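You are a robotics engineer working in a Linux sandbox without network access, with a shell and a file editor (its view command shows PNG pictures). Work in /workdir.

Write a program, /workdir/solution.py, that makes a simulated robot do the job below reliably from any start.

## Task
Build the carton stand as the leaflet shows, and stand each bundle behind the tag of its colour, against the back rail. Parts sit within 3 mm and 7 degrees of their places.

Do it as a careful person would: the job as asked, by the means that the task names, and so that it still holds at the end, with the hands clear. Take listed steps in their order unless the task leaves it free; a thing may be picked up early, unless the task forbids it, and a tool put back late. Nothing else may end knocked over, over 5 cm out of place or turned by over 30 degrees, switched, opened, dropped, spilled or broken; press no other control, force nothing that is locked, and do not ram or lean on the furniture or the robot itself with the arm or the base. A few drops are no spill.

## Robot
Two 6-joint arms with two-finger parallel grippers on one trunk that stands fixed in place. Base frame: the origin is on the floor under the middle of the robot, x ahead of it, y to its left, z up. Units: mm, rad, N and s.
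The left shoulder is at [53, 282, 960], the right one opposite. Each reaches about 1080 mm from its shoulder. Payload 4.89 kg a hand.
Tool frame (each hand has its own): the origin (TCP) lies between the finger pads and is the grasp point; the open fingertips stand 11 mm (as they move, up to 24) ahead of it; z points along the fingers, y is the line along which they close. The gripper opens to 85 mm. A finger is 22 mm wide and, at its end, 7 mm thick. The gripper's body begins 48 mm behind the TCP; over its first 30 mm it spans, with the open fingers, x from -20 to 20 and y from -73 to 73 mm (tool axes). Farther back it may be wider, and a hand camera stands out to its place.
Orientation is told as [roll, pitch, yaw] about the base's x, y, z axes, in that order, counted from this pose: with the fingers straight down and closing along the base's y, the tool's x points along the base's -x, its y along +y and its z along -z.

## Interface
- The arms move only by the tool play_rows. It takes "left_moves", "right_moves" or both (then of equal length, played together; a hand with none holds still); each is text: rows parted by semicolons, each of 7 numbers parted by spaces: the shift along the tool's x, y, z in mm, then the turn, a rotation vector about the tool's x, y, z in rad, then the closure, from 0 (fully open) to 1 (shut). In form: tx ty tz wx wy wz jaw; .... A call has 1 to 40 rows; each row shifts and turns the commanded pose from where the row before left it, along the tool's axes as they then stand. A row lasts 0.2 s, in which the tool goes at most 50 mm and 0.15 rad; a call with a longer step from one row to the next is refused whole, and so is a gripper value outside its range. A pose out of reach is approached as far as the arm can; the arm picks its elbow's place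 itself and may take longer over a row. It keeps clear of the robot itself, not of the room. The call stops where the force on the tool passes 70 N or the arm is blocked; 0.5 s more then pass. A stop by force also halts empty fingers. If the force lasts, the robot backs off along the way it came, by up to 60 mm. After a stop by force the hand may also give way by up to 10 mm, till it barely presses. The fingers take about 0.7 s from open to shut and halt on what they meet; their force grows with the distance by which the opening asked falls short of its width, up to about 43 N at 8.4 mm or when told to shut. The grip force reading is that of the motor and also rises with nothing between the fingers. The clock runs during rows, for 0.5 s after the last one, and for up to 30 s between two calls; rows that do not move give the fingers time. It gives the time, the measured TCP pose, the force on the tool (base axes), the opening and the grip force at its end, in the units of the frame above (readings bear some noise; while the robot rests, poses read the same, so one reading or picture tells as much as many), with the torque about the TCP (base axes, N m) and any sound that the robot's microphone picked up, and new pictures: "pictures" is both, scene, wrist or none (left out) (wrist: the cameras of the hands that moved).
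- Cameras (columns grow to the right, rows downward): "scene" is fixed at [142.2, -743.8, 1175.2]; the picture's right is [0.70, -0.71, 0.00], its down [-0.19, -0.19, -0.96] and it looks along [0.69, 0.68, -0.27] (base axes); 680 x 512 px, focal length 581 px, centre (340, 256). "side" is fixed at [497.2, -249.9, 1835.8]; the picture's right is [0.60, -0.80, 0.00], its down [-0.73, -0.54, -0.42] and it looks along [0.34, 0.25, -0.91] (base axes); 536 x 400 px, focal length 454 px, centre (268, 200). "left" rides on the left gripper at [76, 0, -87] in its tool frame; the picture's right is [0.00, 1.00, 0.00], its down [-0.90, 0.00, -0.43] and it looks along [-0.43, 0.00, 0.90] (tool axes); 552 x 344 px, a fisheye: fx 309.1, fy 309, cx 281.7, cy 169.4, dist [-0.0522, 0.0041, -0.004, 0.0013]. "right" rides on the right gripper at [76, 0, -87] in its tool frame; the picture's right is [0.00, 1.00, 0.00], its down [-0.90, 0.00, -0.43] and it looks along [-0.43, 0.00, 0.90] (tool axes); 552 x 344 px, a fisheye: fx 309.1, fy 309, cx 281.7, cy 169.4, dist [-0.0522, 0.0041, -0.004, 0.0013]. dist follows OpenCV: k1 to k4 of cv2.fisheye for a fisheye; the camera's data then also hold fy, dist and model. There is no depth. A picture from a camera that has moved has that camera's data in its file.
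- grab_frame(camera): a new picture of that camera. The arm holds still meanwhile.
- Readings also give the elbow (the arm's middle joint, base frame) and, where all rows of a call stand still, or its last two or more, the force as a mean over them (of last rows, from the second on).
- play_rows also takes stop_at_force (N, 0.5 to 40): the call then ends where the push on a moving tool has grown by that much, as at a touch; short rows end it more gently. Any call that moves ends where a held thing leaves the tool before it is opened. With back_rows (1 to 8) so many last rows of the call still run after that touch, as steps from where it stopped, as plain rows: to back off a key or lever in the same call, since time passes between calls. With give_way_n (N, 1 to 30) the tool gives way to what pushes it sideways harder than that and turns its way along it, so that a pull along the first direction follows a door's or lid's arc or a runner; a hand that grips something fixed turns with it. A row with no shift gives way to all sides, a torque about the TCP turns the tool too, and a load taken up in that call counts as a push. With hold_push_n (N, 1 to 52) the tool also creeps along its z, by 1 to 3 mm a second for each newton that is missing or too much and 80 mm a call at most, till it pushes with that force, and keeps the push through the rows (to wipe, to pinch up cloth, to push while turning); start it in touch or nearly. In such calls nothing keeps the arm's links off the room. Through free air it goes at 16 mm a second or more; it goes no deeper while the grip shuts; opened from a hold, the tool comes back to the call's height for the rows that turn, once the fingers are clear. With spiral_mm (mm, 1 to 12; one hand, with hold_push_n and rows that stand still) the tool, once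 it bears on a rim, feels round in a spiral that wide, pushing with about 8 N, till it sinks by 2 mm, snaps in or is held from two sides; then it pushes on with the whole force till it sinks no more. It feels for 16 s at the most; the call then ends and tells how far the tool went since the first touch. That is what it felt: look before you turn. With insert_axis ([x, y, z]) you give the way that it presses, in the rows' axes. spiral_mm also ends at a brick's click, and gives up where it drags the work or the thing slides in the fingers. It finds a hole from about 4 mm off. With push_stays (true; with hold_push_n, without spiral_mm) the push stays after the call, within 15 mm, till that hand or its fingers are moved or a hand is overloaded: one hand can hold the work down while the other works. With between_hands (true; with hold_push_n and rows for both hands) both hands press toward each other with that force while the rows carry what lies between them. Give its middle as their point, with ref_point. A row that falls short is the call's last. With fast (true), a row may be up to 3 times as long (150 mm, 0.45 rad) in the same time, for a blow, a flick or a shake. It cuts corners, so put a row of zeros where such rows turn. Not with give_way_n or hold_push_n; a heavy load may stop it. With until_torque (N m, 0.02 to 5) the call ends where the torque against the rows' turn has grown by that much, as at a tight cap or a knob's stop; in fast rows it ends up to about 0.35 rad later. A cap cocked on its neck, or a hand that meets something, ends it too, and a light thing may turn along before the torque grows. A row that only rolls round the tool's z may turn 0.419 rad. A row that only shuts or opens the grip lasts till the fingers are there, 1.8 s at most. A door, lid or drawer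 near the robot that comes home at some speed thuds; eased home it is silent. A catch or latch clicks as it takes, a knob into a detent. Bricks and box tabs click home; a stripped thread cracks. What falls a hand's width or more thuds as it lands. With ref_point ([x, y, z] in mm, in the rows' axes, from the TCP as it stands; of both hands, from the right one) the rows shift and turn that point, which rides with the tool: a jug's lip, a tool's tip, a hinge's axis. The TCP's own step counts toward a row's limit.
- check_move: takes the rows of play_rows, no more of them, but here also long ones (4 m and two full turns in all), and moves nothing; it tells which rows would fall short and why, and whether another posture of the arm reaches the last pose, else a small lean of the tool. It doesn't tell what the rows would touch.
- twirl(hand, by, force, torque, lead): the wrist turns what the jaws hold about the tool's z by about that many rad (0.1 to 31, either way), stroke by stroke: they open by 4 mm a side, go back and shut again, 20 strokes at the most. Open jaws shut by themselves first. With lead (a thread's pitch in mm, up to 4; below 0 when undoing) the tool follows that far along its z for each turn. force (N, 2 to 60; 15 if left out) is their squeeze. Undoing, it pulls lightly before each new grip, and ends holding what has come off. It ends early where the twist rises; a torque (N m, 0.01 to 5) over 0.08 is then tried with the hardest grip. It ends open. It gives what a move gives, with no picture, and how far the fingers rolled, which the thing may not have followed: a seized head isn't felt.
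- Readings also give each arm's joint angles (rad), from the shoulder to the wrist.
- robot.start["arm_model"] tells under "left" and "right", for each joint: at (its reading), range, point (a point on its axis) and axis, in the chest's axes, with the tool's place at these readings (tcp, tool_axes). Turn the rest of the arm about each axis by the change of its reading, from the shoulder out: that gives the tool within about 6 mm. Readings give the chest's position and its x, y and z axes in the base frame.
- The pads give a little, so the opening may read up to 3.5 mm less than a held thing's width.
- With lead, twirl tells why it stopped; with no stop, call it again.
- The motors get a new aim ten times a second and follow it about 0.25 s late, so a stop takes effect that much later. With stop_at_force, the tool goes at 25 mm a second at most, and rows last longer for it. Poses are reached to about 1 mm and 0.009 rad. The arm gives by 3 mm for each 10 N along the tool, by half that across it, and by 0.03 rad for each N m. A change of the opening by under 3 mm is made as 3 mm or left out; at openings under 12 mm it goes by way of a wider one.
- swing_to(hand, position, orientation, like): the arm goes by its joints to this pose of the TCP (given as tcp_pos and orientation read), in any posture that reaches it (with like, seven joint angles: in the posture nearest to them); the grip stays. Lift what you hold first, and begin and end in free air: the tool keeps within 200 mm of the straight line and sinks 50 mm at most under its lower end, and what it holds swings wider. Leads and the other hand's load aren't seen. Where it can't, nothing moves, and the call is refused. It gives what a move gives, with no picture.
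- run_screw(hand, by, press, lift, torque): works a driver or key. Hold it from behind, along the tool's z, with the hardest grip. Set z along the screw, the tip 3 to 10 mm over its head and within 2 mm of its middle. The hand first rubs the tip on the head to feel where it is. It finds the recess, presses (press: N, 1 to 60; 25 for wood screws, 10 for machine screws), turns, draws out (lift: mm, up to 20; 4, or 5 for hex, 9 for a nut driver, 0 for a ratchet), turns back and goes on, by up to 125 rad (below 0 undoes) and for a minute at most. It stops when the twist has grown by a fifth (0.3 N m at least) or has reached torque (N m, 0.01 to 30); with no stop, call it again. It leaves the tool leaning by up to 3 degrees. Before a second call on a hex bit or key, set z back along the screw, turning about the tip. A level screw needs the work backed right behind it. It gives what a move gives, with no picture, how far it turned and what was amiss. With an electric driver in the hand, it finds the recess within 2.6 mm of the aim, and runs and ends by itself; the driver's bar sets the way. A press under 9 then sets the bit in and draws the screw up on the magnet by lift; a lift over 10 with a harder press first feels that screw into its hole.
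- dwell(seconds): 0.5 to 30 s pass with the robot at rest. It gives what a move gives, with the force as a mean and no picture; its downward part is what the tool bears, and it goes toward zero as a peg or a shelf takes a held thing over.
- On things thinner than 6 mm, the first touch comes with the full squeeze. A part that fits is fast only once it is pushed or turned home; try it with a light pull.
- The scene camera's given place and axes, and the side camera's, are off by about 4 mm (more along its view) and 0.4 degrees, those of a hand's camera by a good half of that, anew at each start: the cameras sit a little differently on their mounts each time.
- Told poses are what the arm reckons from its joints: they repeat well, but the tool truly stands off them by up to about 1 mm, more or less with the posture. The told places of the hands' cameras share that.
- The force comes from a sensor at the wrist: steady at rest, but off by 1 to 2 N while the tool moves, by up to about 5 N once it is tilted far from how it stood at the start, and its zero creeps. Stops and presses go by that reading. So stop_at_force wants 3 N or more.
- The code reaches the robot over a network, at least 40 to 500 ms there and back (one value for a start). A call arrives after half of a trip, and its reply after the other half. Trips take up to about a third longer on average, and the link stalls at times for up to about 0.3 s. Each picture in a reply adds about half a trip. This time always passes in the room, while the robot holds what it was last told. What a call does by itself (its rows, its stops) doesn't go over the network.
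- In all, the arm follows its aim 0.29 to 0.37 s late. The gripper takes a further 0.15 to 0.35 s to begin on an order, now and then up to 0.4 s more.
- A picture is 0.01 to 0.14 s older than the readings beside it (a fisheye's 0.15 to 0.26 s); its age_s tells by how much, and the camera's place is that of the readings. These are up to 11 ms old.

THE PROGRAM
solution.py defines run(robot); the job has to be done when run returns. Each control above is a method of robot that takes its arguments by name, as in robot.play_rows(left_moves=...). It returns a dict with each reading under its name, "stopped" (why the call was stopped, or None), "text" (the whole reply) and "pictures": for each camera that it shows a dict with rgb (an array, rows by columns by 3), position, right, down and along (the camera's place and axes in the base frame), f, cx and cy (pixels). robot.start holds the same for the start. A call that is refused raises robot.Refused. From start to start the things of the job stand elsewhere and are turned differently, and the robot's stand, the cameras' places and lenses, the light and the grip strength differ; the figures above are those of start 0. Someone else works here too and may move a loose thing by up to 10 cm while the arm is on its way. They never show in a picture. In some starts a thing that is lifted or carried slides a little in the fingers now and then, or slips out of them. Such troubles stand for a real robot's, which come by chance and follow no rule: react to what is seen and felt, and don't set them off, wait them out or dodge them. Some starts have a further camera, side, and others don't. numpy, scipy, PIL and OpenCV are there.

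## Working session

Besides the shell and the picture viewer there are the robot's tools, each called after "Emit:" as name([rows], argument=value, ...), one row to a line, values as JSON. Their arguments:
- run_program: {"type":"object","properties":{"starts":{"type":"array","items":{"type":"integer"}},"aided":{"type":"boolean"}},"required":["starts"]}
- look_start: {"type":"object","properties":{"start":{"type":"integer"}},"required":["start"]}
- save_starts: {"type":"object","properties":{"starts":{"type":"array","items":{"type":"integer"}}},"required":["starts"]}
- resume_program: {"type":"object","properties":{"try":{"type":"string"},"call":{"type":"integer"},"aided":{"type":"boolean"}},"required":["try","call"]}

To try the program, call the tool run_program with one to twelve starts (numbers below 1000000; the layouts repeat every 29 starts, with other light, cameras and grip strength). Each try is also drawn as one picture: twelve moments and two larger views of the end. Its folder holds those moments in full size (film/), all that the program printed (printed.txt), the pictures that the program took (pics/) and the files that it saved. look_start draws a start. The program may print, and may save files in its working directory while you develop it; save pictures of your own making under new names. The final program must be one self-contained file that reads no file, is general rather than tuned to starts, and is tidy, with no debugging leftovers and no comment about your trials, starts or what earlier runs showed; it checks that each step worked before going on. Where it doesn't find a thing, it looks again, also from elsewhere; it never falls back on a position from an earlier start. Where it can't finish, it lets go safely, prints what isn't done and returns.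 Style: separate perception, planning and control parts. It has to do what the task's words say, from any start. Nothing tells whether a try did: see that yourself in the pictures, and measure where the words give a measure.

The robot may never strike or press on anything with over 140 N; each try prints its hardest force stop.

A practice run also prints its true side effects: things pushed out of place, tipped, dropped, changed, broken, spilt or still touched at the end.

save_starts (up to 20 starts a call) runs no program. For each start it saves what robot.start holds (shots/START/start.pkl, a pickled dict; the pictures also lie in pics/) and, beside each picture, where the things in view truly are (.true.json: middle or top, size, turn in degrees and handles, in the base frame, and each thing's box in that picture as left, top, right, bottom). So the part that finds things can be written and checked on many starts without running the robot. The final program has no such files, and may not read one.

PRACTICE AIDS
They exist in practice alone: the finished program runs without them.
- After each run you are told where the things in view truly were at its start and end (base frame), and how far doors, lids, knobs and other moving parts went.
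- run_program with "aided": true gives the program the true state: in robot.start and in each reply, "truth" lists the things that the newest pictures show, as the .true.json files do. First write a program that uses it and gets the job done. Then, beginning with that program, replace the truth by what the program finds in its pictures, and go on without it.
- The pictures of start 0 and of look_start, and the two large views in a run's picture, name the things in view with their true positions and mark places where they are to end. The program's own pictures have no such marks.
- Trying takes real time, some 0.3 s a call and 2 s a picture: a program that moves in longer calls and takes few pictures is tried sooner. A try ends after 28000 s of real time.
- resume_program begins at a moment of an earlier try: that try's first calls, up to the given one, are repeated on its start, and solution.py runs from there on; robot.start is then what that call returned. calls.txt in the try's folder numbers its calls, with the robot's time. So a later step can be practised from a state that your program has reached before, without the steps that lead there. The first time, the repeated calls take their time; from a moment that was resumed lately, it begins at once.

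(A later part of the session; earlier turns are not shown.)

```bash
cd /workdir; cat src/g_job.py src/f_control.py
```

```text
# ======================================================================================
# The job
# ======================================================================================

BENCH_LEVELS = (760, 720, 800, 680, 840)  # the heights at which the board is looked for
BENCH_SPOTS = ((850, 0), (850, -300), (850, 300), (650, 0), (650, -400), (650, 400))
# Looks of the left hand, mirrored for the right: ahead and aside of a spot, and the hand's yaw and pitch.
CALIBRATION_LOOKS = ((0, 0, 0, 15), (0, 0, 90, 0), (0, 0, 0, 45), (0, 0, -90, 0), (0, 0, 150, -30))
SURVEY_LOOKS = (((-60, 40, 0, 15), (-30, 280, 0, 15), (-110, 280, 0, 30)),
                ((-130, 100, 30, 0), (-20, 240, 90, 0), (-60, 420, 0, 15)),
                ((40, 60, 0, 30), (-200, 200, 0, 0), (20, 400, -30, 30)))
CLOSE_LOOKS = (((0, 0, 0, 30), (0, 0, -90, 15)),
               ((60, 60, 0, 15), (-60, 60, -60, 30)),
               ((0, 0, 90, 0), (-100, 0, 0, 0)))
HAUNTS = ((-30, 0, 0), (-30, 360, 0), (-30, -360, 0))  # from the base: where a part is looked for that is not where it fell
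SQUEEZE = 5.0  # mm by which the opening asked falls short of a wide part: a moderate grip
CAGE = 12.5  # an opening that lets a hoop settle but not tip over in its holes
MOST_MOVES = 12  # for one part
PATIENCE = 7  # so many fresh attempts may pass with no further part in its place


class Job:
    def __init__(self, robot):
        self.scene = Scene()
        self.driver = Driver(robot, self.scene)
        self.calibrated = False
        self.haunts = itertools.cycle(HAUNTS)

    # ---- Getting about ----

    def way_for(self, arm, goals):
        """A way to the first of the goals that the arm can get to; the other arm makes room if need be."""
        scene, other = self.scene, self.scene.other(arm)
        corners = route(scene, arm, goals, plain_route)
        if corners is None and not other.held and scene.level is not None:
            self.park(other)
            corners = route(scene, arm, goals, plain_route)
        return corners or route(scene, arm, goals[:2], winding_route)

    def travel(self, arm, *goals, slack=8):
        """Takes the arm to within slack of one of the goals; it goes on where it stopped because its load slid."""
        why = "it has no clear way"
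        for _ in range(4):
            corners = self.way_for(arm, goals)
            if corners is None:
                break
            stopped = self.driver.travel(arm, corners)
            if not stopped and close(arm.tool, corners[-1], slack, slack * DEG / 2):
                return
            why, goals = stopped or "it fell short", [corners[-1]]
            if "left the tool" not in why:
                break
        for goal in goals[:2]:
            self.scene.shun(arm.hand, goal)
        raise Trouble(f"the {arm.hand} arm did not get there: {why}")

    def park(self, arm):
        goals = [rest_pose(self.scene, arm.hand)]
        corners = route(self.scene, arm, goals, plain_route) or route(self.scene, arm, goals, winding_route)
        if corners:
            self.driver.travel(arm, corners)

    def rise(self, arm):
        """Lifts the hand over the height of the tallest part."""
        heights = self.scene.level + TALLEST + np.array([50, 80, 110])
        if arm.tool[2, 3] < heights[0] - 10:
            self.travel(arm, *(raised(arm.hand, arm.tool, height) for height in heights), rest_pose(self.scene, arm.hand), slack=25)

    # ---- Looking ----

    def glance(self, arm, target, distance, yaw=0, pitch=15):
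        """A view of the target from about this distance, with the hand turned about so."""
        scene = self.scene
        wanted = turn(yaw * DEG * Z) @ turn(-pitch * DEG * Y) @ FINGERS_DOWN
        candidates = viewpoints(arm.hand, np.asarray(target, float), (distance, 1.2 * distance))
        space = space_of(scene, arm) if scene.other(arm).held else Space(arm.hand, scene.solids(), scene.fence)
        poses = best_viewpoints(scene, space, arm, candidates, lambda tool: 4 * np.linalg.norm(rotvec_of(tool[:3, :3] @ wanted.T)))
        if poses:
            self.travel(arm, *poses, slack=25)
        return self.driver.look(arm)

    def look_round(self, spot, looks):
        """The views of these looks round a spot of the bench, by each hand that is free."""
        views, centre = [], np.r_[spot[:2], self.scene.base.pose[2, 3]]
        for arm in sorted(self.scene.arms.values(), key=lambda arm: np.linalg.norm(arm.tool[:3, 3] - centre)):
            side = 1 if arm.hand == "left" else -1
            for ahead, aside, yaw, pitch in () if arm.held else looks:
                views.append(self.glance(arm, centre + [ahead, side * aside, 0], 290, side * yaw, pitch))
        return views

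    def look_both(self):
        return [self.driver.look(arm) for arm in self.scene.arms.values()]

    def find_base(self):
        scene, views = self.scene, []
        lowest = min(arm.tool[2, 3] for arm in scene.arms.values())
        scene.fence = Boxes.spanning((0, 2000, -2000, 2000, 0, lowest - 45), (950, 2000, -2000, 2000, 0, 2000))
        for x, y in BENCH_SPOTS:
            views.append(self.glance(scene.arms["left" if y > 0 else "right"], (x, y, BENCH_LEVELS[0]), 400))
            if locate_base(scene, views, BENCH_LEVELS, (500, 1100, -600, 600)):
                scene.fence_in(unsure=True)
                return
        raise Trouble("the base was not found")

    def true_cameras(self):
        self.find_base()
        self.calibrated = calibrate(self.scene, self.look_round(self.scene.base.middle(), CALIBRATION_LOOKS))
        if not self.calibrated:
            raise Trouble("the views of the base did not agree")

    def survey(self):
        """Looks the bench over: checks what is known, and looks again from elsewhere while a part is missing."""
        scene, views = self.scene, []
        for arm in scene.arms.values():
            self.rise(arm)
        try:
            for looks, close_looks in zip(SURVEY_LOOKS, CLOSE_LOOKS):
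                scene.fence_in(unsure=True)
                fresh = self.look_round(scene.base.middle(), looks)
                if not review(scene, fresh):
                    continue
                for spot in [part.lost_at for part in scene.missing() if part.lost_at is not None][:1]:
                    fresh += self.look_round(spot, close_looks)
                views += fresh
                take_stock(scene, views)
                if not scene.missing():
                    scene.taken_stock = True
                    return
            haunt = scene.base.middle() + next(self.haunts)
            for part in scene.missing():
                part.lost_at = haunt
            raise Trouble(f"not found: {', '.join(part.name for part in scene.missing() or [scene.base])}")
        finally:
            scene.fence_in()

    def recheck(self, arm, part):
        track(self.scene, part, [self.driver.look(arm)])
        if part.pose is None:
            raise Trouble(f"the {part.name} is not where it was thought to be")

    def watch(self, part, watcher, passing):
        """Places the free hand where it sees the base and the part."""
        poses = watching_poses(self.scene, watcher, part, passing)
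        if not poses:
            self.park(watcher)
        elif poses[0] is not watcher.tool:
            self.travel(watcher, *poses, slack=25)

    def measure_in_hand(self, arm):
        """Finds how the held part truly lies in the hand, against the stand as both cameras see it."""
        scene, part, views = self.scene, arm.held, self.look_both()
        seen = fit_by_stand(scene, part, views, guesses_in_hand(scene, arm, views))
        if seen is None:
            scene.shun(scene.other(arm).hand, scene.other(arm).tool)
            raise Trouble(f"the {part.name} was not seen in the hand, over the stand")
        part.pose, arm.grip = seen, arm.grip._replace(in_hand=inverse(arm.tool) @ seen)

    # ---- Moving one part ----

    def grasp(self, arm, part, grip, opening, free):
        """Goes in from the free pose and closes the fingers on the part; backs out if they do not get hold of it."""
        driver, tool = self.driver, tool_for(grip, part.pose)
        if grip.skims:
            way_in, down = unit((tool - free)[:3, 3]), (part.pose @ grip.site)[:3, 2]
            driver.move(arm, [(free, CREEPING), (shifted(tool, -5 * way_in), CAREFUL), (tool, CREEPING / 2),
                              (shifted(tool, 5 * down), CREEPING / 2)], guard=4)
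        else:
            driver.move(arm, [(free, CREEPING), (tool, CAREFUL)], guard=6)
        if close(arm.tool, tool, 6.5 if grip.skims else 3, 3 * DEG):
            driver.set_gap(arm, grip.width - SQUEEZE if grip.width > 30 else 0)
            if -PAD_GIVE < arm.gap - grip.width < 2:
                return
        self.release(arm, opening, (free - tool)[:3, 3])
        self.scene.shun(arm.hand, tool)
        raise Trouble(f"the fingers did not get hold of the {part.name}")

    def release(self, arm, opening, way_out):
        arm.held = None
        self.driver.set_gap(arm, opening)
        self.driver.move(arm, [(shifted(self.driver.aims[arm.hand], way_out), 2 * CAREFUL)])

    def pick(self, plan):
        """Takes the part up, unless it has moved since the plan was made."""
        scene, driver, part, access = self.scene, self.driver, plan.part, plan.access
        arm, planned = scene.arms[plan.hand], part.pose
        if in_the_way(scene, arm, (access.free, tool_for(plan.grip, planned), access.lifted)):
            self.park(scene.other(arm))
        self.travel(arm, access.free)
        driver.set_gap(arm, access.opening)
        if part.seat is None:
            self.recheck(arm, part)
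        if not close(planned, part.pose, 4, 4 * DEG):
            return
        correction, tool = part.pose @ inverse(planned), tool_for(plan.grip, part.pose)
        self.grasp(arm, part, plan.grip, access.opening, correction @ access.free)
        arm.held, arm.grip = part, plan.grip
        part.picked_at, part.seat, part.goal = part.pose, None, plan.place
        stopped = driver.move(arm, [(correction @ access.lifted, CAREFUL)], guard=15)
        if stopped and "left the tool" in stopped:
            stopped = driver.move(arm, [(correction @ access.lifted, CAREFUL)], guard=15)
        if stopped:
            driver.move(arm, [(tool, CAREFUL)], guard=8)
            self.release(arm, access.opening, (correction @ access.free - tool)[:3, 3])
            scene.shun(arm.hand, tool)
            raise Trouble(f"the {part.name} did not come free: {stopped}")

    def tip_up(self, plan):
        """Rolls a bundle that lies flat up onto its edge, unless it has moved since the plan was made."""
        scene, driver, part = self.scene, self.driver, plan.part
        arm, planned, down = scene.arms[plan.hand], part.pose, plan.touch[:3, 2]
        if in_the_way(scene, arm, (plan.above, plan.touch, plan.arc[-1], plan.free)):
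            self.park(scene.other(arm))
        self.travel(arm, plan.above)
        driver.set_gap(arm, 0)
        self.recheck(arm, part)
        if not close(planned, part.pose, 2, 2 * DEG):
            return
        touched = driver.move(arm, [(shifted(plan.touch, -4 * down), CAREFUL), (shifted(plan.touch, 10 * down), CREEPING / 2)], guard=4)
        scene.shun(arm.hand, plan.touch)
        if not touched or not close(arm.tool, plan.touch, 10, 3 * DEG):
            driver.move(arm, [(plan.above, CAREFUL)])
            raise Trouble(f"the fingers did not come down on the {part.name}")
        correction = (arm.tool - plan.touch)[:3, 3] @ down * down
        driver.play(arm, [shifted(tool, correction) for tool in (plan.arc[0], plan.arc[0], *plan.arc)])
        driver.move(arm, [(between(arm.tool, plan.free, 0.1), CREEPING / 2), (plan.free, CAREFUL)])
        note(scene, part, plan.stood)
        self.recheck(arm, part)

    def hand_over(self, plan):
        """Passes the held part to the other hand, unless it is seen to lie otherwise than planned."""
        part, taker = plan.part, self.scene.arms[plan.hand]
        giver = self.scene.other(taker)
        offering = tool_for(giver.grip, plan.meeting)
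        self.travel(giver, offering)
        self.travel(taker, plan.access.free)
        self.driver.set_gap(taker, plan.access.opening)
        self.measure_in_hand(giver)
        if not close(plan.meeting, part.pose, 4, 5 * DEG):
            return
        self.grasp(taker, part, plan.grip, plan.access.opening, part.pose @ inverse(plan.meeting) @ plan.access.free)
        taker.held, taker.grip = part, plan.grip
        self.release(giver, plan.release.opening, (plan.release.free - offering)[:3, 3])

    def lower(self, arm, plan, feeling):
        """Lowers the held part straight into its place; tells whether it got far enough to settle there."""
        driver, base = self.driver, self.scene.base
        goal = tool_for(arm.grip, base.pose @ plan.drop_off)
        height, upright = (arm.tool - goal)[2, 3], plan.drop_off is plan.place
        allowed = max(2.5, upright * ENTRY_DEPTH[plan.part.kind] / 2)
        if plan.part.kind == "bundle":
            short = -4 * base.pose[:3, 0]
            if driver.move(arm, [(shifted(goal, short + height * Z), CREEPING), (shifted(goal, short + 2 * Z), CAREFUL)], guard=5):
                return False
            driver.move(arm, [(shifted(goal, 2 * Z - short / 8), CREEPING / 2)], guard=4)
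            driver.move(arm, [(shifted(driver.aims[arm.hand], -3.5 * Z), CREEPING / 2)], guard=5)
        else:
            driver.move(arm, [(shifted(goal, (height - 5) * Z), CREEPING)], guard=8)
            driver.move(arm, [(shifted(goal, -2.0 * upright * Z), CREEPING)], guard=6)
            if feeling and (arm.tool - goal)[2, 3] > allowed:
                driver.feel_for_hole(arm)
        return (arm.tool - goal)[2, 3] < allowed

    def put(self, plan):
        """Carries the held part over its place and sets it in, unless it is seen to lie otherwise than planned."""
        scene, driver, part, access = self.scene, self.driver, plan.part, plan.access
        arm, base = scene.arms[plan.hand], scene.base
        put_down = tool_for(plan.grip, base.pose @ plan.drop_off)
        over = inverse(base.pose) @ access.lifted @ plan.grip.in_hand
        self.travel(arm, access.lifted)
        self.watch(part, scene.other(arm), (put_down, access.free))
        for attempt in range(4):
            self.measure_in_hand(arm)
            if not close(put_down, tool_for(arm.grip, base.pose @ plan.drop_off), 6, 4 * DEG):
                return
            if self.lower(arm, plan, feeling=attempt > 0):
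                break
            driver.move(arm, [(tool_for(arm.grip, base.pose @ over), CAREFUL)])
        else:
            scene.shun(arm.hand, put_down)
            raise Trouble(f"the {part.name} did not go in")
        if part.kind == "hoop" and arm.grip.width < CAGE:
            driver.set_gap(arm, CAGE)
        self.release(arm, access.opening, (access.free - put_down)[:3, 3])
        seen = fit_by_stand(scene, part, self.look_both(), guesses_in_place(scene, part, plan.place))
        if seen is None:
            part.lose()
            raise Trouble(f"the {part.name} was not seen in its place")
        note(scene, part, seen)
        if not part.in_place():
            scene.shun(arm.hand, put_down)

    # ---- The leaflet's steps ----

    def advance(self):
        """Makes the moves that the leaflet's steps ask for, in their order; tells whether there were any."""
        moves = []
        while due := parts_due(self.scene):
            plan = next_move(self.scene, due)
            if plan is None or moves.count(plan.part) == MOST_MOVES:
                raise Trouble(f"no hand gets the {(plan.part if plan else due[0]).name} to its place")
            moves.append(plan.part)
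            {Pick: self.pick, Tip: self.tip_up, Pass: self.hand_over, Put: self.put}[type(plan)](plan)
        return bool(moves)

    def build(self):
        """Works until a look over the whole bench shows all in place; after any trouble it looks first."""
        most_placed, attempts = 0, 0
        while attempts < PATIENCE:
            try:
                if not self.calibrated:
                    self.true_cameras()
                self.survey()
                if not self.advance():
                    return True
            except Trouble as trouble:
                print(f"Looking again: {trouble}.")
            placed = sum(part.in_place() for part in self.scene.seated())
            most_placed, attempts = (placed, 0) if placed > most_placed else (most_placed, attempts + 1)
        return False

    def set_down(self, arm):
        """Lets go of the held part where it was taken from, or failing that on whatever is under it."""
        plan = Mover(self.scene, arm.held).back()
        with suppress(Trouble):
            if plan:
                self.put(plan)
        if arm.held:
            self.driver.move(arm, [(shifted(arm.tool, (self.scene.level - arm.tool[2, 3]) * Z), CAREFUL)], guard=5)
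            self.release(arm, arm.grip.width + 10, 60 * Z)

    def withdraw(self):
        for arm in self.scene.arms.values():
            with suppress(Trouble):
                if arm.held:
                    self.set_down(arm)
        for arm in self.scene.arms.values() if self.scene.level else ():
            with suppress(Trouble):
                self.park(arm)


def run(robot):
    job = Job(robot)
    done = job.build()
    job.withdraw()
    undone = [part.name for part in job.scene.parts[1:] if not part.in_place()]
    if done:
        print("The stand is built, and each bundle stands behind its tag against the back rail.")
    else:
        print(f"Not done: {', '.join(undone) or 'the last look over the stand'}.")
# ======================================================================================
# Control
# ======================================================================================

ROWS_PER_CALL = 40
BRISK, CARRYING, CAREFUL, CREEPING = 40.0, 30.0, 5.0, 2.0  # mm a row
SWING = 0.12  # rad a row
PAD_GIVE = 3.5  # the opening may read this much less than the width of what is held


class Trouble(Exception):
    """A step did not go as planned."""


def glide(a, b, stride):
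    """One pose for each row on the straight way from a to b; fast ways begin and end gently."""
    distance, angle = gap_between(a, b)
    rows = max(distance / stride, angle / min(SWING, stride / 150))
    steps = np.ones(int(rows) + 1)
    if stride > CAREFUL and rows > 0.3:
        steps = np.r_[0.3, 0.7, np.ones(max(0, int(np.ceil(rows - 2)))), 0.7, 0.3]
    return [between(a, b, share) for share in np.cumsum(steps) / steps.sum()]


class Driver:
    """Plays motions on the robot and keeps the arms' state up to date from its replies."""

    def __init__(self, robot, scene):
        self.robot, self.scene, self.arms = robot, scene, scene.arms
        self.read(robot.start)
        self.aims = {hand: arm.tool for hand, arm in self.arms.items()}  # the poses that the arms were last told
        self.jaws = {hand: float(np.clip(1 - arm.gap / FULL_GAP, 0, 1)) for hand, arm in self.arms.items()}

    def read(self, reply):
        for hand, arm in self.arms.items():
            rotation = Rotation.from_euler("xyz", reply[f"{hand}_orientation"]).as_matrix() @ FINGERS_DOWN
            arm.tool, arm.gap = pose(reply[f"{hand}_tcp_pos"], rotation), reply[f"{hand}_finger_gap"]
            arm.force = np.array(reply[f"{hand}_contact_force"])
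            if arm.held:
                arm.held.pose = arm.tool @ arm.grip.in_hand

    def look(self, arm):
        picture = self.robot.grab_frame(camera=arm.hand)["pictures"][arm.hand]
        view = View(picture, arm, self.scene)
        arm.lens = view.lens
        return view

    def play(self, arm, poses, **options):
        """Plays one call that leads through the poses; gives the reply."""
        rows = []
        for a, b in zip([self.aims[arm.hand], *poses], poses):
            step = inverse(a) @ b
            rows.append(" ".join(f"{n:.5f}" for n in (*step[:3, 3], *rotvec_of(step[:3, :3]), self.jaws[arm.hand])))
        try:
            reply = self.robot.play_rows(**{f"{arm.hand}_moves": ";".join(rows)}, **options)
        except self.robot.Refused as refusal:
            raise Trouble(f"a move of the {arm.hand} arm was refused: {refusal}") from refusal
        passed = [arm.tool, *poses]
        self.read(reply)
        self.aims[arm.hand] = arm.tool if reply["stopped"] else poses[-1]
        for each in self.arms.values():
            self.check_hold(each, passed if each is arm else [each.tool])
        return reply

    @staticmethod
    def check_hold(arm, passed):
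        """Takes the part as lost if the fingers have closed on nothing; it fell a few rows before the arm stopped."""
        part = arm.held
        if part and arm.gap < arm.grip.width - PAD_GIVE:
            last = np.argmin([gap_between(tool, arm.tool)[0] for tool in passed])
            part.pose, arm.held = passed[max(0, last - 4)] @ arm.grip.in_hand, None
            part.lose()
            raise Trouble(f"the {part.name} slipped out of the {arm.hand} hand")

    def move(self, arm, legs, guard=None):
        """Goes straight to each (pose, stride) in turn; gives why the arm stopped short, or None.

        With a guard, in N, it stops at a touch of that force.
        """
        poses = [self.aims[arm.hand]]
        for corner, stride in legs:
            poses += glide(poses[-1], corner, stride)
        poses = [*poses[1:], poses[-1]]
        for first in range(0, len(poses), ROWS_PER_CALL):
            options = {"stop_at_force": guard} if guard else {}
            stopped = self.play(arm, poses[first:first + ROWS_PER_CALL], **options)["stopped"]
            if stopped:
                return stopped
        return None

    def travel(self, arm, corners):
        """Moves through free air and trues the told pose by where the arm came to rest; gives why it stopped short."""
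        stopped = self.move(arm, [(corner, CARRYING if arm.held else BRISK) for corner in corners])
        distance, angle = gap_between(self.aims[arm.hand], arm.tool)
        self.aims[arm.hand] = between(self.aims[arm.hand], arm.tool, 1.0 if distance > 2 or angle > 0.015 else 0.4)
        return stopped

    def set_gap(self, arm, gap):
        self.jaws[arm.hand] = float(np.clip(1 - gap / FULL_GAP, 0, 1))
        self.play(arm, [self.aims[arm.hand]] * 3)

    def feel_for_hole(self, arm):
        """Presses the held part down and feels round until it sinks in."""
        down = arm.tool[:3, :3].T @ -Z
        self.play(arm, [self.aims[arm.hand]] * 3, hold_push_n=10, spiral_mm=4, insert_axis=down.tolist())
        self.aims[arm.hand] = arm.tool
```

```bash
cd /workdir; sed -n 1,300p src/e_planning.py
```

```text
# ======================================================================================
# Planning
# ======================================================================================

REACH = 814.0  # the longest stretch that the arm is sent to
CLEAR, SNUG = 10.0, 1.5  # the room kept while travelling, and the least room on a straight way in or out
SLIDE, SAG = 4.0, 22.0  # by so much a load may have slid in the fingers unseen: to any side, and farther down
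HANDS_APART, LINKS_APART = 12.0, 32.0  # the least room between the two grippers, and round the other arm's links
PAD_HALF, PAD_THICKNESS = 11.0, 7.5  # a grip's point lies in the middle of the pads' last 22 mm
SKIM = 1.7  # the room between the fingertips and the level of a part's underside
SIGHT = turn(-13 * DEG * Y) @ Z  # the middle of what the camera sees past the fingers, in tool axes


def in_reach(hand, tool, spare=0.0):
    stand = posture(hand, tool)
    return 330 < stand.stretch < REACH - spare and stand.bend > 0.5 + spare / 100 and abs(stand.roll) < 3.0 - spare / 50


class Space:
    """The room that one arm has among the things that it must not touch, and beside the other arm."""

    def __init__(self, hand, *solids, other_arm=Boxes()):
        self.hand, self.solids, self.other_arm = hand, Boxes.joined(solids), other_arm

    def rooms(self, tool, gap, load=Boxes()):
        if not in_reach(self.hand, tool):
            return np.full(2, -np.inf)
        body = Boxes.joined([body_boxes(self.hand, tool, gap), load.at(tool)])
        return np.array([body.distance_to(self.solids), body.distance_to(self.other_arm)])

    def room(self, tool, gap, load=Boxes()):
        return self.rooms(tool, gap, load).min()


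def berth(hand, tool, gap, margin):
    """The room that the other arm leaves round this one."""
    return Boxes.joined([gripper_boxes(round(gap)).at(tool).grown(margin), arm_boxes(hand, tool).grown(LINKS_APART)])


def space_of(scene, arm):
    """The arm's space as things stand now."""
    other = scene.other(arm)
    return Space(arm.hand, scene.solids(without=[arm.held]), scene.fence, other_arm=berth(other.hand, other.tool, other.gap, CLEAR))


# ---- Paths ---------------------------------------------------------------------------

def rest_pose(scene, hand):
    return pose((440, SHOULDERS[hand][1], scene.level + TALLEST + 120), FINGERS_DOWN)


def raised(hand, tool, height, axes=(1, 1, 0)):
    """The pose lifted to this height, and drawn in along these axes as far as the arm's reach asks."""
    tool = shifted(tool, max(0, height - tool[2, 3]) * Z)
    inward = unit((SHOULDERS[hand] - tool[:3, 3]) * axes)
    drawn = (shifted(tool, distance * inward) for distance in range(0, 200, 4))
    return next((at for at in drawn if posture(hand, at).stretch < REACH - 3), tool)


def unwound(hand, a, b):
    """Poses after a, up to b, between which the last joint keeps within its range."""
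    first, last = posture(hand, a).roll, posture(hand, b).roll
    if max(abs(last - first), gap_between(a, b)[1]) < 2.6:
        return [b]
    middle = pose((a[:3, 3] + b[:3, 3]) / 2, frame(a[:3, 1], a[:3, 2] + b[:3, 2]))
    return [middle @ pose(rotation=turn(((first + last) / 2 - posture(hand, middle).roll) * Z)), b]


def passable(space, corners, gap, load, clear=CLEAR - 1, sag=0.0):
    """Whether the straight ways between the poses keep clear, also if the load sags; close to an end they may be as tight."""
    ends = [(tool[:3, 3], np.maximum(space.rooms(tool, gap, load), (-6, -40)) - 1) for tool in (corners[0], corners[-1])]
    samples = [(a, b, share) for a, b in zip(corners, corners[1:])
               for share in np.linspace(0, 1, int(max(np.divide(gap_between(a, b), (10, 0.06)))) + 2)[1:]]
    for a, b, share in itertools.chain(*(samples[first::6] for first in (0, 3, 1, 4, 2, 5))):
        tool = between(a, b, share)
        needed = np.min([rooms + 0.1 * np.linalg.norm(tool[:3, 3] - end) for end, rooms in ends], 0)
        if (space.rooms(tool, gap, load) < np.minimum(needed, clear)).any():
            return False
        lowered = min(sag, *(np.linalg.norm(tool[:2, 3] - end[:2]) for end, _ in ends))
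        if lowered > CLEAR / 2 and load.at(shifted(tool, -lowered * Z)).distance_to(space.solids) < 0:
            return False
    return True


def leading_through(hand, corners):
    return [corners[0]] + [tool for a, b in zip(corners, corners[1:]) for tool in unwound(hand, a, b)]


def plain_route(space, start, goal, gap, load):
    """The straight way, or the lowest clear way up, across and down, with less room if need be; or None."""
    ways = [[]]
    for rise, axes in itertools.product(range(20, 240, 15), ((1, 0, 0), (1, 1, 0), (0, 1, 0))):
        way = [raised(space.hand, end, min(start[2, 3], goal[2, 3]) + rise, axes) for end in (start, goal)]
        ways += [way] if not np.array_equal(way, ways[-1]) else []
    rooms = [(CLEAR - 1, sag) for sag in ((SAG, SAG * 2 / 3, 0) if len(load.centres) else (0,))] + [(CLEAR / 2, 0)]
    for room, way in itertools.product(rooms, ways):
        corners = leading_through(space.hand, [start, *way, goal])
        if passable(space, corners, gap, load, *room):
            return corners
    return None


def winding_route(space, start, goal, gap, load):
    """Grows clear ways from both ends, mostly upward and toward the robot, until two meet; a load stays over the bench."""
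    chance, front = np.random.default_rng(0), min(start[0, 3], goal[0, 3]) - 70 if len(load.centres) else 0
    trees = [[start]], [[goal]]
    for attempt in range(500):
        own, other = trees[attempt % 2], trees[1 - attempt % 2]
        way = own[chance.integers(len(own))]
        step = nudged(way[-1], chance.normal((-30, 0, 25, 0, 0, 0), (45, 45, 30, 0.12, 0.12, 0.2)) * chance.uniform(0.3, 1.5))
        if step[0, 3] < front or space.room(step, gap, load) < CLEAR or not passable(space, [way[-1], step], gap, load):
            continue
        own.append(way + [step])
        nearest = min(other, key=lambda way: np.linalg.norm((way[-1] - step)[:3, 3]))
        link = leading_through(space.hand, [step, nearest[-1]])
        if passable(space, link, gap, load):
            corners = way + link + nearest[-2::-1]
            return corners[::-1] if attempt % 2 else corners
    return None


def in_the_way(scene, arm, tools):
    """Whether the other arm stands too close to any of these poses of the arm's tool."""
    return any(space_of(scene, arm).rooms(tool, FULL_GAP)[1] < CLEAR for tool in tools)


def route(scene, arm, goals, finder):
    """The corners of a clear way to the first of the goals that the finder gets to, or None."""
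    space, load = space_of(scene, arm), arm.load().grown(SLIDE)
    for goal in goals:
        corners = space.room(goal, arm.gap, load) > 0 and finder(space, arm.tool, goal, arm.gap, load)
        if corners:
            return corners[1:]
    return None


def way_out(space, tool, direction, gap, least, load=None):
    """The tightest spot on the straight way out from the pose, and the pose at which all comes free."""
    tightest = np.inf
    for distance in range(0, 200, 10):
        at = shifted(tool, distance * direction)
        room = space.room(at, gap)
        tightest = min(tightest, room)
        if tightest < least:
            break
        if (distance >= 50 and room >= CLEAR) if load is None else space.room(at, gap, load) >= CLEAR:
            return tightest, at
    return -np.inf, None


# ---- Grips ---------------------------------------------------------------------------

# The fingers come along down, close along axis and may reach as far as ahead past the point.
Site = namedtuple("Site", "point axis down width ahead cost")
GRIP_DEPTHS = {"tag": {9: 0}, "rail": {7: 0, -1: 8, -7: 20}, "bundle": {13: 0, 7: 1.5}}  # of the pads' middle, and their costs


def hoop_sites():
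    """On the bar, best in its middle and from above, or else on a leg; square to the wire, which turns flat to the pads."""
    spots = [((x, 0, HOOP_BAR), X, -Z, (x / 15) ** 2) for x in (0, 15, -15)]
    spots += [((side * HOOP_HALF_SPAN, 0, z), Z, -side * X, 5 + abs(z - 56) / 16) for side in (1, -1) for z in (20, 40, 56)]
    for (point, wire, down, cost), quarter in itertools.product(spots, (-1, 0, 1)):
        rolling = turn(quarter * np.pi / 2 * wire)
        yield Site(np.array(point), rolling @ Y, rolling @ down, 6.0, np.inf, cost)
        if quarter:
            yield Site(np.array(point), rolling @ Y, rolling @ down, 6.0, WIRE_RADIUS - SKIM, cost + 4)


def block_sites(shape):
    """Across each side that is narrow enough, from each face; best across the narrowest, in the middle."""
    half = shape.boxes.halves[0]
    for (closing, coming, along), side in itertools.product(itertools.permutations(range(3)), (1, -1)):
        axis, down, aside, width = np.eye(3)[closing], side * np.eye(3)[coming], np.eye(3)[along], 2 * half[closing]
        steps = int(max(half[along] - PAD_HALF, 0) / 13)
        for step, (depth, cost) in itertools.product(range(-steps, steps + 1), GRIP_DEPTHS[shape.kind].items()):
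            depth = min(depth, half[coming])
            cost += (step / (2 if shape.kind == "bundle" else 4)) ** 2 + 3 * (half[closing] > half.min())
            if width < FULL_GAP - 20:
                yield Site(shape.middle + 13 * step * aside - (half[coming] - depth) * down, axis, down, width,
                           2 * half[coming] - depth - SKIM, cost + 3 * (down[2] > -1))


@lru_cache(maxsize=None)
def grips(shape):
    """Each site with the fingers at each slant, and the camera on either side of them."""
    found = []
    for site, slant in itertools.product(hoop_sites() if shape.wires else block_sites(shape), np.arange(-60, 61, 10) * DEG):
        pointing, skims = turn(slant * site.axis) @ site.down, site.ahead < 3
        too_deep = max(0, PAD_HALF * (np.cos(slant) + abs(np.sin(slant))) - site.ahead)
        position = site.point - (fingertip(site.width) - PAD_HALF) * pointing - too_deep * site.down
        found += [Grip(inverse(pose(position, frame(side * site.axis, pointing))), site.width,
                       pose(site.point, frame(site.axis, site.down)), skims, site.cost + 8 * skims * abs(slant))
                  for side in (1, -1)]
    return found


def tool_for(grip, where):
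    """The tool's pose when it has this grip on a part at this pose."""
    return where @ inverse(grip.in_hand)


# ---- Moving one part -----------------------------------------------------------------

# free is where the opened gripper is clear of the part, lifted where the held part is clear of all else.
Access = namedtuple("Access", "room opening free lifted")
Pick = namedtuple("Pick", "cost part hand grip access place")
Put = namedtuple("Put", "cost part hand grip access place drop_off")
Pass = namedtuple("Pass", "cost part hand grip access meeting release")
Tip = namedtuple("Tip", "cost part hand grip access place above arc tilted")

EASY = 10.0  # the cost of a plan that is not worth bettering
TIP_INSET, TIP_TILT = 5.0, 38 * DEG  # from a bundle's edge to the finger that tips it; the tilt up to which its foot holds
SLANTED_WAYS = [unit(np.array([np.cos(heading), np.sin(heading), rise]))
                for rise in (1.0, 0.25) for heading in np.arange(8) * np.pi / 4]


def approach(space, body, tool, width, least):
    """The roomiest opening and straight way with which the empty gripper gets round the body, or None."""
    beside, best = Space(space.hand, space.solids, body, other_arm=space.other_arm), None
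    for margin, direction in itertools.product((9, 5.5, 3.5, 2.5), (-tool[:3, 2], Z)):
        if best is None or margin > best.room + 0.3:
            room, free = way_out(beside, tool, direction, width + 2 * margin, least)
            if free is not None and (best is None or room > best.room):
                best = Access(room, width + 2 * margin, free, tool)
    return best


def leaning_drop_offs(part, place):
    """Where the rail or a tag may be let go, each with a cost, if no arm can hold it upright in its place.

    It leans, entered only as far as its play allows; let go, it slides home.
    """
    axes = {"rail": (Y,), "tag": (X, Y)}.get(part.kind, ())
    for lean, side, axis in itertools.product((4, 6, 8, 10, 12, 14), (1, -1), axes):
        entered = min(8.0, 0.8 / np.tan(lean * DEG)) * Z
        leaning = pose(entered / 2, turn(side * lean * DEG * axis)) @ pose(-entered / 2)
        yield shifted(place, ENTRY_DEPTH[part.kind] * Z - entered) @ leaning, lean


def resting_poses(scene, part, lying):
    """Poses in which the part could be laid down on the base or the board, the same side up as in this one; roomiest first."""
    shape, base, rated = part.shape, scene.base, []
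    lying = pose(rotation=resting(shape, lying, 0)[:3, :3]) @ pose(-shape.middle)
    round_base = Boxes.joined([scene.solids(without=[part, base]), base.boxes().only(slice(1, None))])
    round_board = scene.solids(without=[part])
    for x, y, heading in itertools.product(*(np.arange(*ends, 20) for ends in scene.spread.T), np.arange(0, 360, 30) * DEG):
        where = pose((x, y, 0), turn(heading * Z)) @ lying
        corners = shape.boxes.at(where).corners().reshape(-1, 3)
        if (np.clip(corners[:, :2], *scene.spread) == corners[:, :2]).all():
            on_base = abs(apply(inverse(base.pose), corners)[:, :2]).max() < BASE_HALF
            where[2, 3] += scene.level + on_base * BASE_THICKNESS - corners[:, 2].min()
            room = shape.boxes.at(where).distance_to(round_base if on_base else round_board, enough=70)
            rated += [(np.hypot(x - base.pose[0, 3], y) / 10 + 30 * (not on_base) - room, where)] if room > CLEAR else []
    return [where for _, where in sorted(rated, key=lambda pair: pair[0])]


def tipping_arcs(part):
    """The ways to raise one side of a bundle that lies flat, too wide for the jaws: a cost, the tool's poses and the bundle's.

    A corner of the shut fingers presses on it close to a long edge and rolls it up over the edge beneath.
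    """
    length, thickness, height = 2 * part.shape.boxes.halves[0]
    up = part.pose[:3, 1] * np.sign(part.pose[2, 1])
    for side, slant, lean in itertools.product((1, -1), (24, 0, -20), (0, 20, -20, 40, -40)):
        outward, corner = side * part.pose[:3, 2], np.array([-PAD_HALF, PAD_THICKNESS * np.sign(lean), fingertip(0)])
        edge = pose(part.middle() + (height * outward - thickness * up) / 2, frame(np.cross(up, outward), up))
        first, tools, bodies = -np.arcsin(outward[2]), [], []
        level = edge @ pose(rotation=turn(-first * Y))
        for tilt in np.linspace(first, TIP_TILT, 7):
            rolled = level @ pose(rotation=turn(tilt * Y))
            rotation = level[:3, :3] @ turn(min(tilt, slant * DEG) * Y) @ turn(lean * DEG * X) @ np.diag([1, -1, -1])
            tools.append(pose(apply(rolled, (-TIP_INSET, 0, thickness)) - rotation @ corner, rotation))
            bodies.append(rolled @ inverse(edge) @ part.pose)
        if -2 * DEG < first < TIP_TILT:
            yield abs(lean) * DEG, tools, bodies


class Mover:
    """Plans the next move of one part, as things stand."""

    def __init__(self, scene, part):
        self.scene, self.part, self.holder, self.places = scene, part, scene.holder_of(part), free_places(scene, part)
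        self.upright = [(place, place, n // 2 / 4) for n, place in enumerate(self.places)]
        self.aslant = [(place, *drop_off) for place in self.places for drop_off in leaning_drop_offs(part, place)]
        parked = [berth(hand, rest_pose(scene, hand), FULL_GAP, 2 * CLEAR) for hand in HANDS]
        self.spaces = {hand: Space(hand, scene.solids(without=[part]), scene.fence, other_arm=other)
                       for hand, other in zip(HANDS, parked[::-1])}
        self.neighbours = Boxes.joined(other.boxes() for other in scene.located() if other not in (part, scene.base))

    def strain(self, hand, tool):
        """A cost for how awkward a pose is for the arm."""
        if tool[2, 2] > -0.35 or not in_reach(hand, tool, spare=0 if self.holder else 4):
            return np.inf
        stand = posture(hand, tool)
        return (4 * (1 + tool[2, 2]) + max(0, stand.stretch - 780) / 30 + (stand.roll / np.pi) ** 2
                + self.scene.aversion(hand, tool))

    def holds(self, where):
        """The (cost, hand, grip) that reach the part at this pose, cheapest first."""
        options = ((grip.cost + self.strain(hand, tool_for(grip, where)), hand, grip)
```

```bash
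cd /workdir; sed -n 300,560p src/e_planning.py
```

```text
        options = ((grip.cost + self.strain(hand, tool_for(grip, where)), hand, grip)
                   for grip in grips(self.part.shape) for hand in HANDS)
        return sorted((option for option in options if option[0] < np.inf), key=lambda option: option[0])

    def snags(self, body, shift):
        """Whether the part would catch on another as it is shifted."""
        gaps = [body.at(pose(share * shift)).distance_to(self.neighbours)
                for share in np.linspace(0, 1, int(np.linalg.norm(shift) / 3) + 2)]
        return min(gaps) < min(gaps[0], 0) - 2.5

    def access(self, hand, grip, where, ways=(Z,), leaving=False):
        """How the gripper gets to and from the part at this pose, empty and holding it, or None.

        Empty fingers that are only leaving may brush what stands beside them.
        """
        space, tool, boxes = self.spaces[hand], tool_for(grip, where), self.part.shape.boxes
        least = -SNUG if self.holder and hand == self.holder.hand else -0.5 if grip.skims else SNUG
        for way in ways if space.room(tool, grip.width) >= least else ():
            room, lifted = way_out(space, tool, way, grip.width, least, boxes.at(grip.in_hand).grown(SLIDE))
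            if lifted is not None and not self.snags(boxes.at(where), (lifted - tool)[:3, 3]):
                empty = approach(space, boxes.at(where), tool, grip.width, min(least, 0) if leaving else least)
                return empty and empty._replace(room=min(room, empty.room), lifted=lifted)
        return None

    def pick(self, cost, hand, grip, place):
        sunk = self.part.seat is not None or holder_at(self.scene, self.part, self.part.pose)
        access = self.access(hand, grip, self.part.pose, [Z] if sunk else [Z, *SLANTED_WAYS])
        return access and Pick(cost + 12 / max(access.room, 1), self.part, hand, grip, access, place)

    def put(self, cost, hand, grip, place, drop_off):
        where = self.scene.base.pose @ drop_off
        if self.part.shape.boxes.at(where).distance_to(self.neighbours) < -2.5:
            return None
        access = self.access(hand, grip, where, leaving=True)
        return access and Put(cost + 12 / max(access.room, 1), self.part, hand, grip, access, place, drop_off)

    def direct(self, drop_offs):
        """The best Pick, or Put for a part in hand, by which one hand takes it to a (place, drop-off, cost); or None."""
        base, options, plans = self.scene.base.pose, [], []
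        holds = [(0, self.holder.hand, self.holder.grip)] if self.holder else self.holds(self.part.pose)
        for place, drop_off, extra in drop_offs:
            extra += gap_between(self.part.pose, base @ place)[1]
            options += [(cost + extra + self.strain(hand, tool_for(grip, base @ drop_off)), hand, grip, place, drop_off)
                        for cost, hand, grip in holds]
        for cost, hand, grip, place, drop_off in sorted(options, key=lambda option: option[0]):
            if cost == np.inf or len(plans) >= 12 or any(cost + 2.5 > plan.cost for plan in plans):
                break
            if self.holder or self.spaces[hand].room(tool_for(grip, self.part.pose), grip.width) > -SNUG:
                plan = self.put(cost, hand, grip, place, drop_off)
                plan = self.pick(plan.cost, hand, grip, place) if plan and not self.holder else plan
                plans += [plan] if plan else []
        return min(plans, key=lambda plan: plan.cost, default=None)

    def to_first_place(self):
        return self.direct(self.upright[:2])

    def to_other_place(self):
        return self.direct(self.upright[2:])

    def leaning(self):
        return self.direct(self.aslant)

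    @cached_property
    def givers(self):
        """The best Picks of each hand, whatever may follow; for a part in hand, the grip as it is."""
        if self.holder:
            return [Pick(0, self.part, self.holder.hand, self.holder.grip, None, None)]
        holds = self.holds(self.part.pose)
        return sorted((pick for hand in HANDS for pick in itertools.islice(
            filter(None, (self.pick(*hold, self.places[0]) for hold in holds if hold[1] == hand)), 50)), key=lambda pick: pick.cost)

    @cached_property
    def takers(self):
        """The best Puts of each hand, each with another grip, however the part may get into that grip."""
        puts = {hand: {} for hand in HANDS}
        for drop_offs in (self.upright, self.aslant):
            options = [(cost + extra, hand, grip, place, drop_off) for place, drop_off, extra in drop_offs
                       for cost, hand, grip in self.holds(self.scene.base.pose @ drop_off)]
            for cost, hand, grip, place, drop_off in sorted(options, key=lambda option: option[0]):
                if len(puts[hand]) < 40 and id(grip) not in puts[hand]:
                    put = self.put(cost, hand, grip, place, drop_off)
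                    puts[hand].update({id(grip): put} if put else {})
            if any(puts.values()):
                break
        return [put for own in puts.values() for put in own.values()]

    def meeting(self, giver, taker):
        """The Pass between the hands and grips of these two plans, low over the base's near side; or None."""
        scene, boxes, pair = self.scene, self.part.shape.boxes, (giver, taker)
        tools = [inverse(each.grip.in_hand) for each in pair]
        grippers = [gripper_boxes(round(each.grip.width + 11)).at(tool) for each, tool in zip(pair, tools)]
        if tools[0][:3, 2] @ tools[1][:3, 2] < -0.55 or grippers[0].distance_to(grippers[1]) < HANDS_APART + SNUG:
            return None
        leftward = np.subtract(*(apply(tool, -WRIST_TO_TCP * Z) for tool in tools)) * (1 if giver.hand == "left" else -1)
        level = FINGERS_DOWN @ frame(leftward, tools[0][:3, 2] + tools[1][:3, 2]).T
        options = []
        for back, height, yaw, pitch in itertools.product((50, 95, 140), (110, 160, 230), (0, 25, -25), (0, 20)):
            spot = (scene.base.pose[0, 3] - back, scene.base.pose[1, 3] / 2, scene.level + height)
            where = pose(spot, turn(yaw * DEG * Z) @ turn(-pitch * DEG * Y) @ level) @ pose(-self.part.shape.middle)
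            options.append(((back + height) / 40 + sum(self.strain(each.hand, where @ tool) for each, tool in zip(pair, tools)), where))
        for cost, where in sorted(options, key=lambda option: option[0]):
            if cost == np.inf or self.spaces[giver.hand].room(where @ tools[0], giver.grip.width, boxes.at(giver.grip.in_hand)) < 2 * CLEAR:
                continue
            ways = []
            for each, other in (pair, pair[::-1]):
                beside = berth(other.hand, tool_for(other.grip, where), other.grip.width, HANDS_APART / 2)
                space = Space(each.hand, self.spaces[each.hand].solids, other_arm=beside)
                ways.append(approach(space, boxes.at(where), tool_for(each.grip, where), each.grip.width, 5))
            if all(ways):
                return Pass(cost, self.part, taker.hand, taker.grip, ways[1], where, ways[0])
        return None

    def by_both_hands(self):
        """The Pick, or the Pass for a part in hand, by which it gets to a place through both hands; or None."""
        pairs = [(giver, taker) for giver in self.givers for taker in self.takers if giver.hand != taker.hand]
        for giver, taker in sorted(pairs, key=lambda pair: pair[0].cost + pair[1].cost):
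            plan = self.meeting(giver, taker)
            if plan:
                return plan if self.holder else giver._replace(place=taker.place)
        return None

    def aside(self):
        """The Pick, or Put for a part in hand, by which it is laid down in the open, best where one hand can finish; or None."""
        def gets_at(plan, where):
            return self.strain(plan.hand, tool_for(plan.grip, where)) < SHUNNED and self.access(plan.hand, plan.grip, where)

        plans = []
        for where in resting_poses(self.scene, self.part, self.part.picked_at if self.holder else self.part.pose)[:120]:
            giver, spot = next((giver for giver in self.givers if gets_at(giver, where)), None), inverse(self.scene.base.pose) @ where
            if giver:
                plans.append(self.put(0, giver.hand, giver.grip, spot, spot) if self.holder else giver)
                if any(gets_at(taker, where) for taker in self.takers):
                    return plans[-1]
        return plans[0] if plans else None

    def tipping(self):
        """The Tip by which one hand raises a bundle that lies flat and the other takes it; or None."""
        part, options = self.part, []
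        if self.holder or part.kind != "bundle" or abs(part.pose[2, 1]) < 0.5:
            return None
        solids, boxes = self.scene.solids(without=[part]), part.shape.boxes
        for (cost, tools, bodies), hand in itertools.product(tipping_arcs(part), HANDS):
            cost += max(self.strain(hand, tool) for tool in tools)
            if cost < np.inf and min(self.spaces[hand].room(tool, 0) for tool in tools) > SNUG:
                gaps = [boxes.at(body).distance_to(solids) for body in bodies]
                options += [(cost, hand, tools, bodies[-1])] if min(gaps) > min(gaps[0], 0) - 2 else []
        for cost, hand, tools, tilted in sorted(options, key=lambda option: option[0]):
            above = way_out(Space(hand, self.spaces[hand].solids, boxes.at(part.pose)), tools[0], -tools[0][:3, 2], 0, -np.inf)[1]
            beside = berth(hand, tools[-1], 0, HANDS_APART / 2)
            for extra, taker, grip in self.holds(tilted) if above is not None else ():
                space, tool = Space(taker, self.spaces[taker].solids, other_arm=beside), tool_for(grip, tilted)
                if taker != hand and space.room(tool, grip.width + 10) > 4:
                    access, alone = approach(space, boxes.at(tilted), tool, grip.width, 4), self.access(taker, grip, tilted)
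                    if access and alone:
                        return Tip(cost + extra, part, taker, grip, access._replace(lifted=alone.lifted), self.places[0], above, tools, tilted)
        return None

    def back(self):
        """The Put that returns the part in hand to where it was taken from, or None."""
        origin = self.holder and inverse(self.scene.base.pose) @ self.part.picked_at
        return self.holder and self.direct([(origin, origin, 0)])


def free_places(scene, part):
    """The places left for the part: first the one that it was meant for, or else the farthest from it and the robot."""
    taken = [other.seat for other in scene.seated() if other.kind == part.kind and other is not part]
    places = [place for place in part.places if all(abs((place - seat)[1, 3]) > 20 for seat in taken)]
    if part.goal is None:
        return sorted(places, key=lambda place: -sum(gap_between(scene.base.pose @ place, end)[0] for end in (part.pose, pose())))
    return sorted(places, key=lambda place: round(abs((place - part.goal)[1, 3])))


def parts_due(scene):
    """The part in hand, or else the parts that the leaflet's next step still lacks."""
    held = [arm.held for arm in scene.arms.values() if arm.held]
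    nearest_first = sorted(scene.hoops, key=lambda hoop: gap_between(hoop.pose, scene.base.pose)[0])
    for step in (held, nearest_first, [scene.rail], scene.tags, scene.bundles):
        due = [part for part in step if not part.in_place()]
        if due:
            return due
    return []


def next_move(scene, due):
    """A move for one of these parts by the simplest means that there is, first for those that were handled; or None."""
    movers = [Mover(scene, part) for part in due]
    groups = [[mover] for mover in movers if mover.part.picked_at is not None]
    groups.append([mover for mover in movers if mover.part.picked_at is None])
    means = (Mover.to_first_place, Mover.to_other_place, Mover.leaning, Mover.by_both_hands, Mover.aside, Mover.tipping, Mover.back)
    for group, plan_for in itertools.product(groups, means):
        plans = []
        for plan in filter(None, map(plan_for, group)):
            plans.append(plan)
            if plan.cost < EASY:
                break
        if plans:
            return min(plans, key=lambda plan: plan.cost)
    return None


# ---- Viewpoints ----------------------------------------------------------------------

def viewpoints(hand, target, distances):
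    turns = itertools.product(range(-180, 180, 30), range(-45, 61, 15), (-30, 0, 30))
    for (yaw, pitch, lean), distance in itertools.product(turns, distances):
        rotation = turn(yaw * DEG * Z) @ turn(-pitch * DEG * Y) @ turn(lean * DEG * X) @ FINGERS_DOWN
        tool = pose(target - rotation @ (CAMERA_ON_TOOL[:3, 3] + distance * SIGHT), rotation)
        if tool[2, 2] < -0.45 and in_reach(hand, tool, spare=10):
            yield tool


def best_viewpoints(scene, space, arm, candidates, badness):
    """The few best of the tool's poses by their badness and the way there, best first."""
    def travel(tool):
        rolled = posture(arm.hand, tool).roll - posture(arm.hand, arm.tool).roll
        return np.linalg.norm((tool - arm.tool)[:3, 3]) / 400 + np.linalg.norm((tool - arm.tool)[:3, 2]) + abs(rolled) / 3

    rated = []
    for cost, tool in sorted(((travel(tool), tool) for tool in candidates), key=lambda pair: pair[0]):
        if len(rated) >= 8 and cost + 0.6 > min(total for total, _ in rated):
            break
        if space.room(tool, arm.gap) >= 2 * CLEAR:
            rated.append((cost + badness(tool) + scene.aversion(arm.hand, tool), tool))
    return [tool for _, tool in sorted(rated, key=lambda pair: pair[0])[:8]]


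def knowledge(arm, tool, shape, where, blockers):
    """What a picture from this pose of the tool would tell of the shape's pose, as a normal matrix."""
    hiding = Boxes.joined([blockers, body_boxes(arm.hand, tool, arm.gap, with_camera=False)])
    rows = lever(outline(arm.lens, tool @ CAMERA_ON_TOOL, shape, where, hiding), pose(where[:3, 3]))
    return rows.T @ rows


def doubt(normal, leeway):
    """How far off, in mm, a pose would be that is known this well."""
    variances = np.diag(np.linalg.inv(normal + np.diag(leeway ** -2.0)))
    return np.sqrt(variances @ [1, 1, 1, 40 ** 2, 40 ** 2, 40 ** 2])


def watching_poses(scene, watcher, part, passing):
    """Poses from which the free hand sees both the base and the part, best first.

    They leave the other hand room to go through the passing poses.
    """
    worker, base = scene.other(watcher), scene.base
    swept = [berth(worker.hand, tool, worker.gap, CLEAR) for tool in (worker.tool, *passing)]
    space = Space(watcher.hand, scene.solids(), scene.fence, *swept)
    before_part = Boxes.joined([scene.solids(without=[part]), worker.boxes()])
    before_base = Boxes.joined([scene.solids(without=[base]), worker.boxes()])
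    own = knowledge(worker, worker.tool, part.shape, part.pose, scene.solids(without=[part]))

    def badness(tool):
        of_part = knowledge(watcher, tool, part.shape, part.pose, before_part)
        of_base = knowledge(watcher, tool, base.shape, base.pose, before_base)
        return 4 * doubt(own + of_part, FREE) + doubt(of_part, FREE) + 4 * doubt(of_base, RESTING)

    target = apply(part.pose, part.shape.middle / 2)
    return best_viewpoints(scene, space, watcher, [watcher.tool, *viewpoints(watcher.hand, target, (200, 260, 330))], badness)
```

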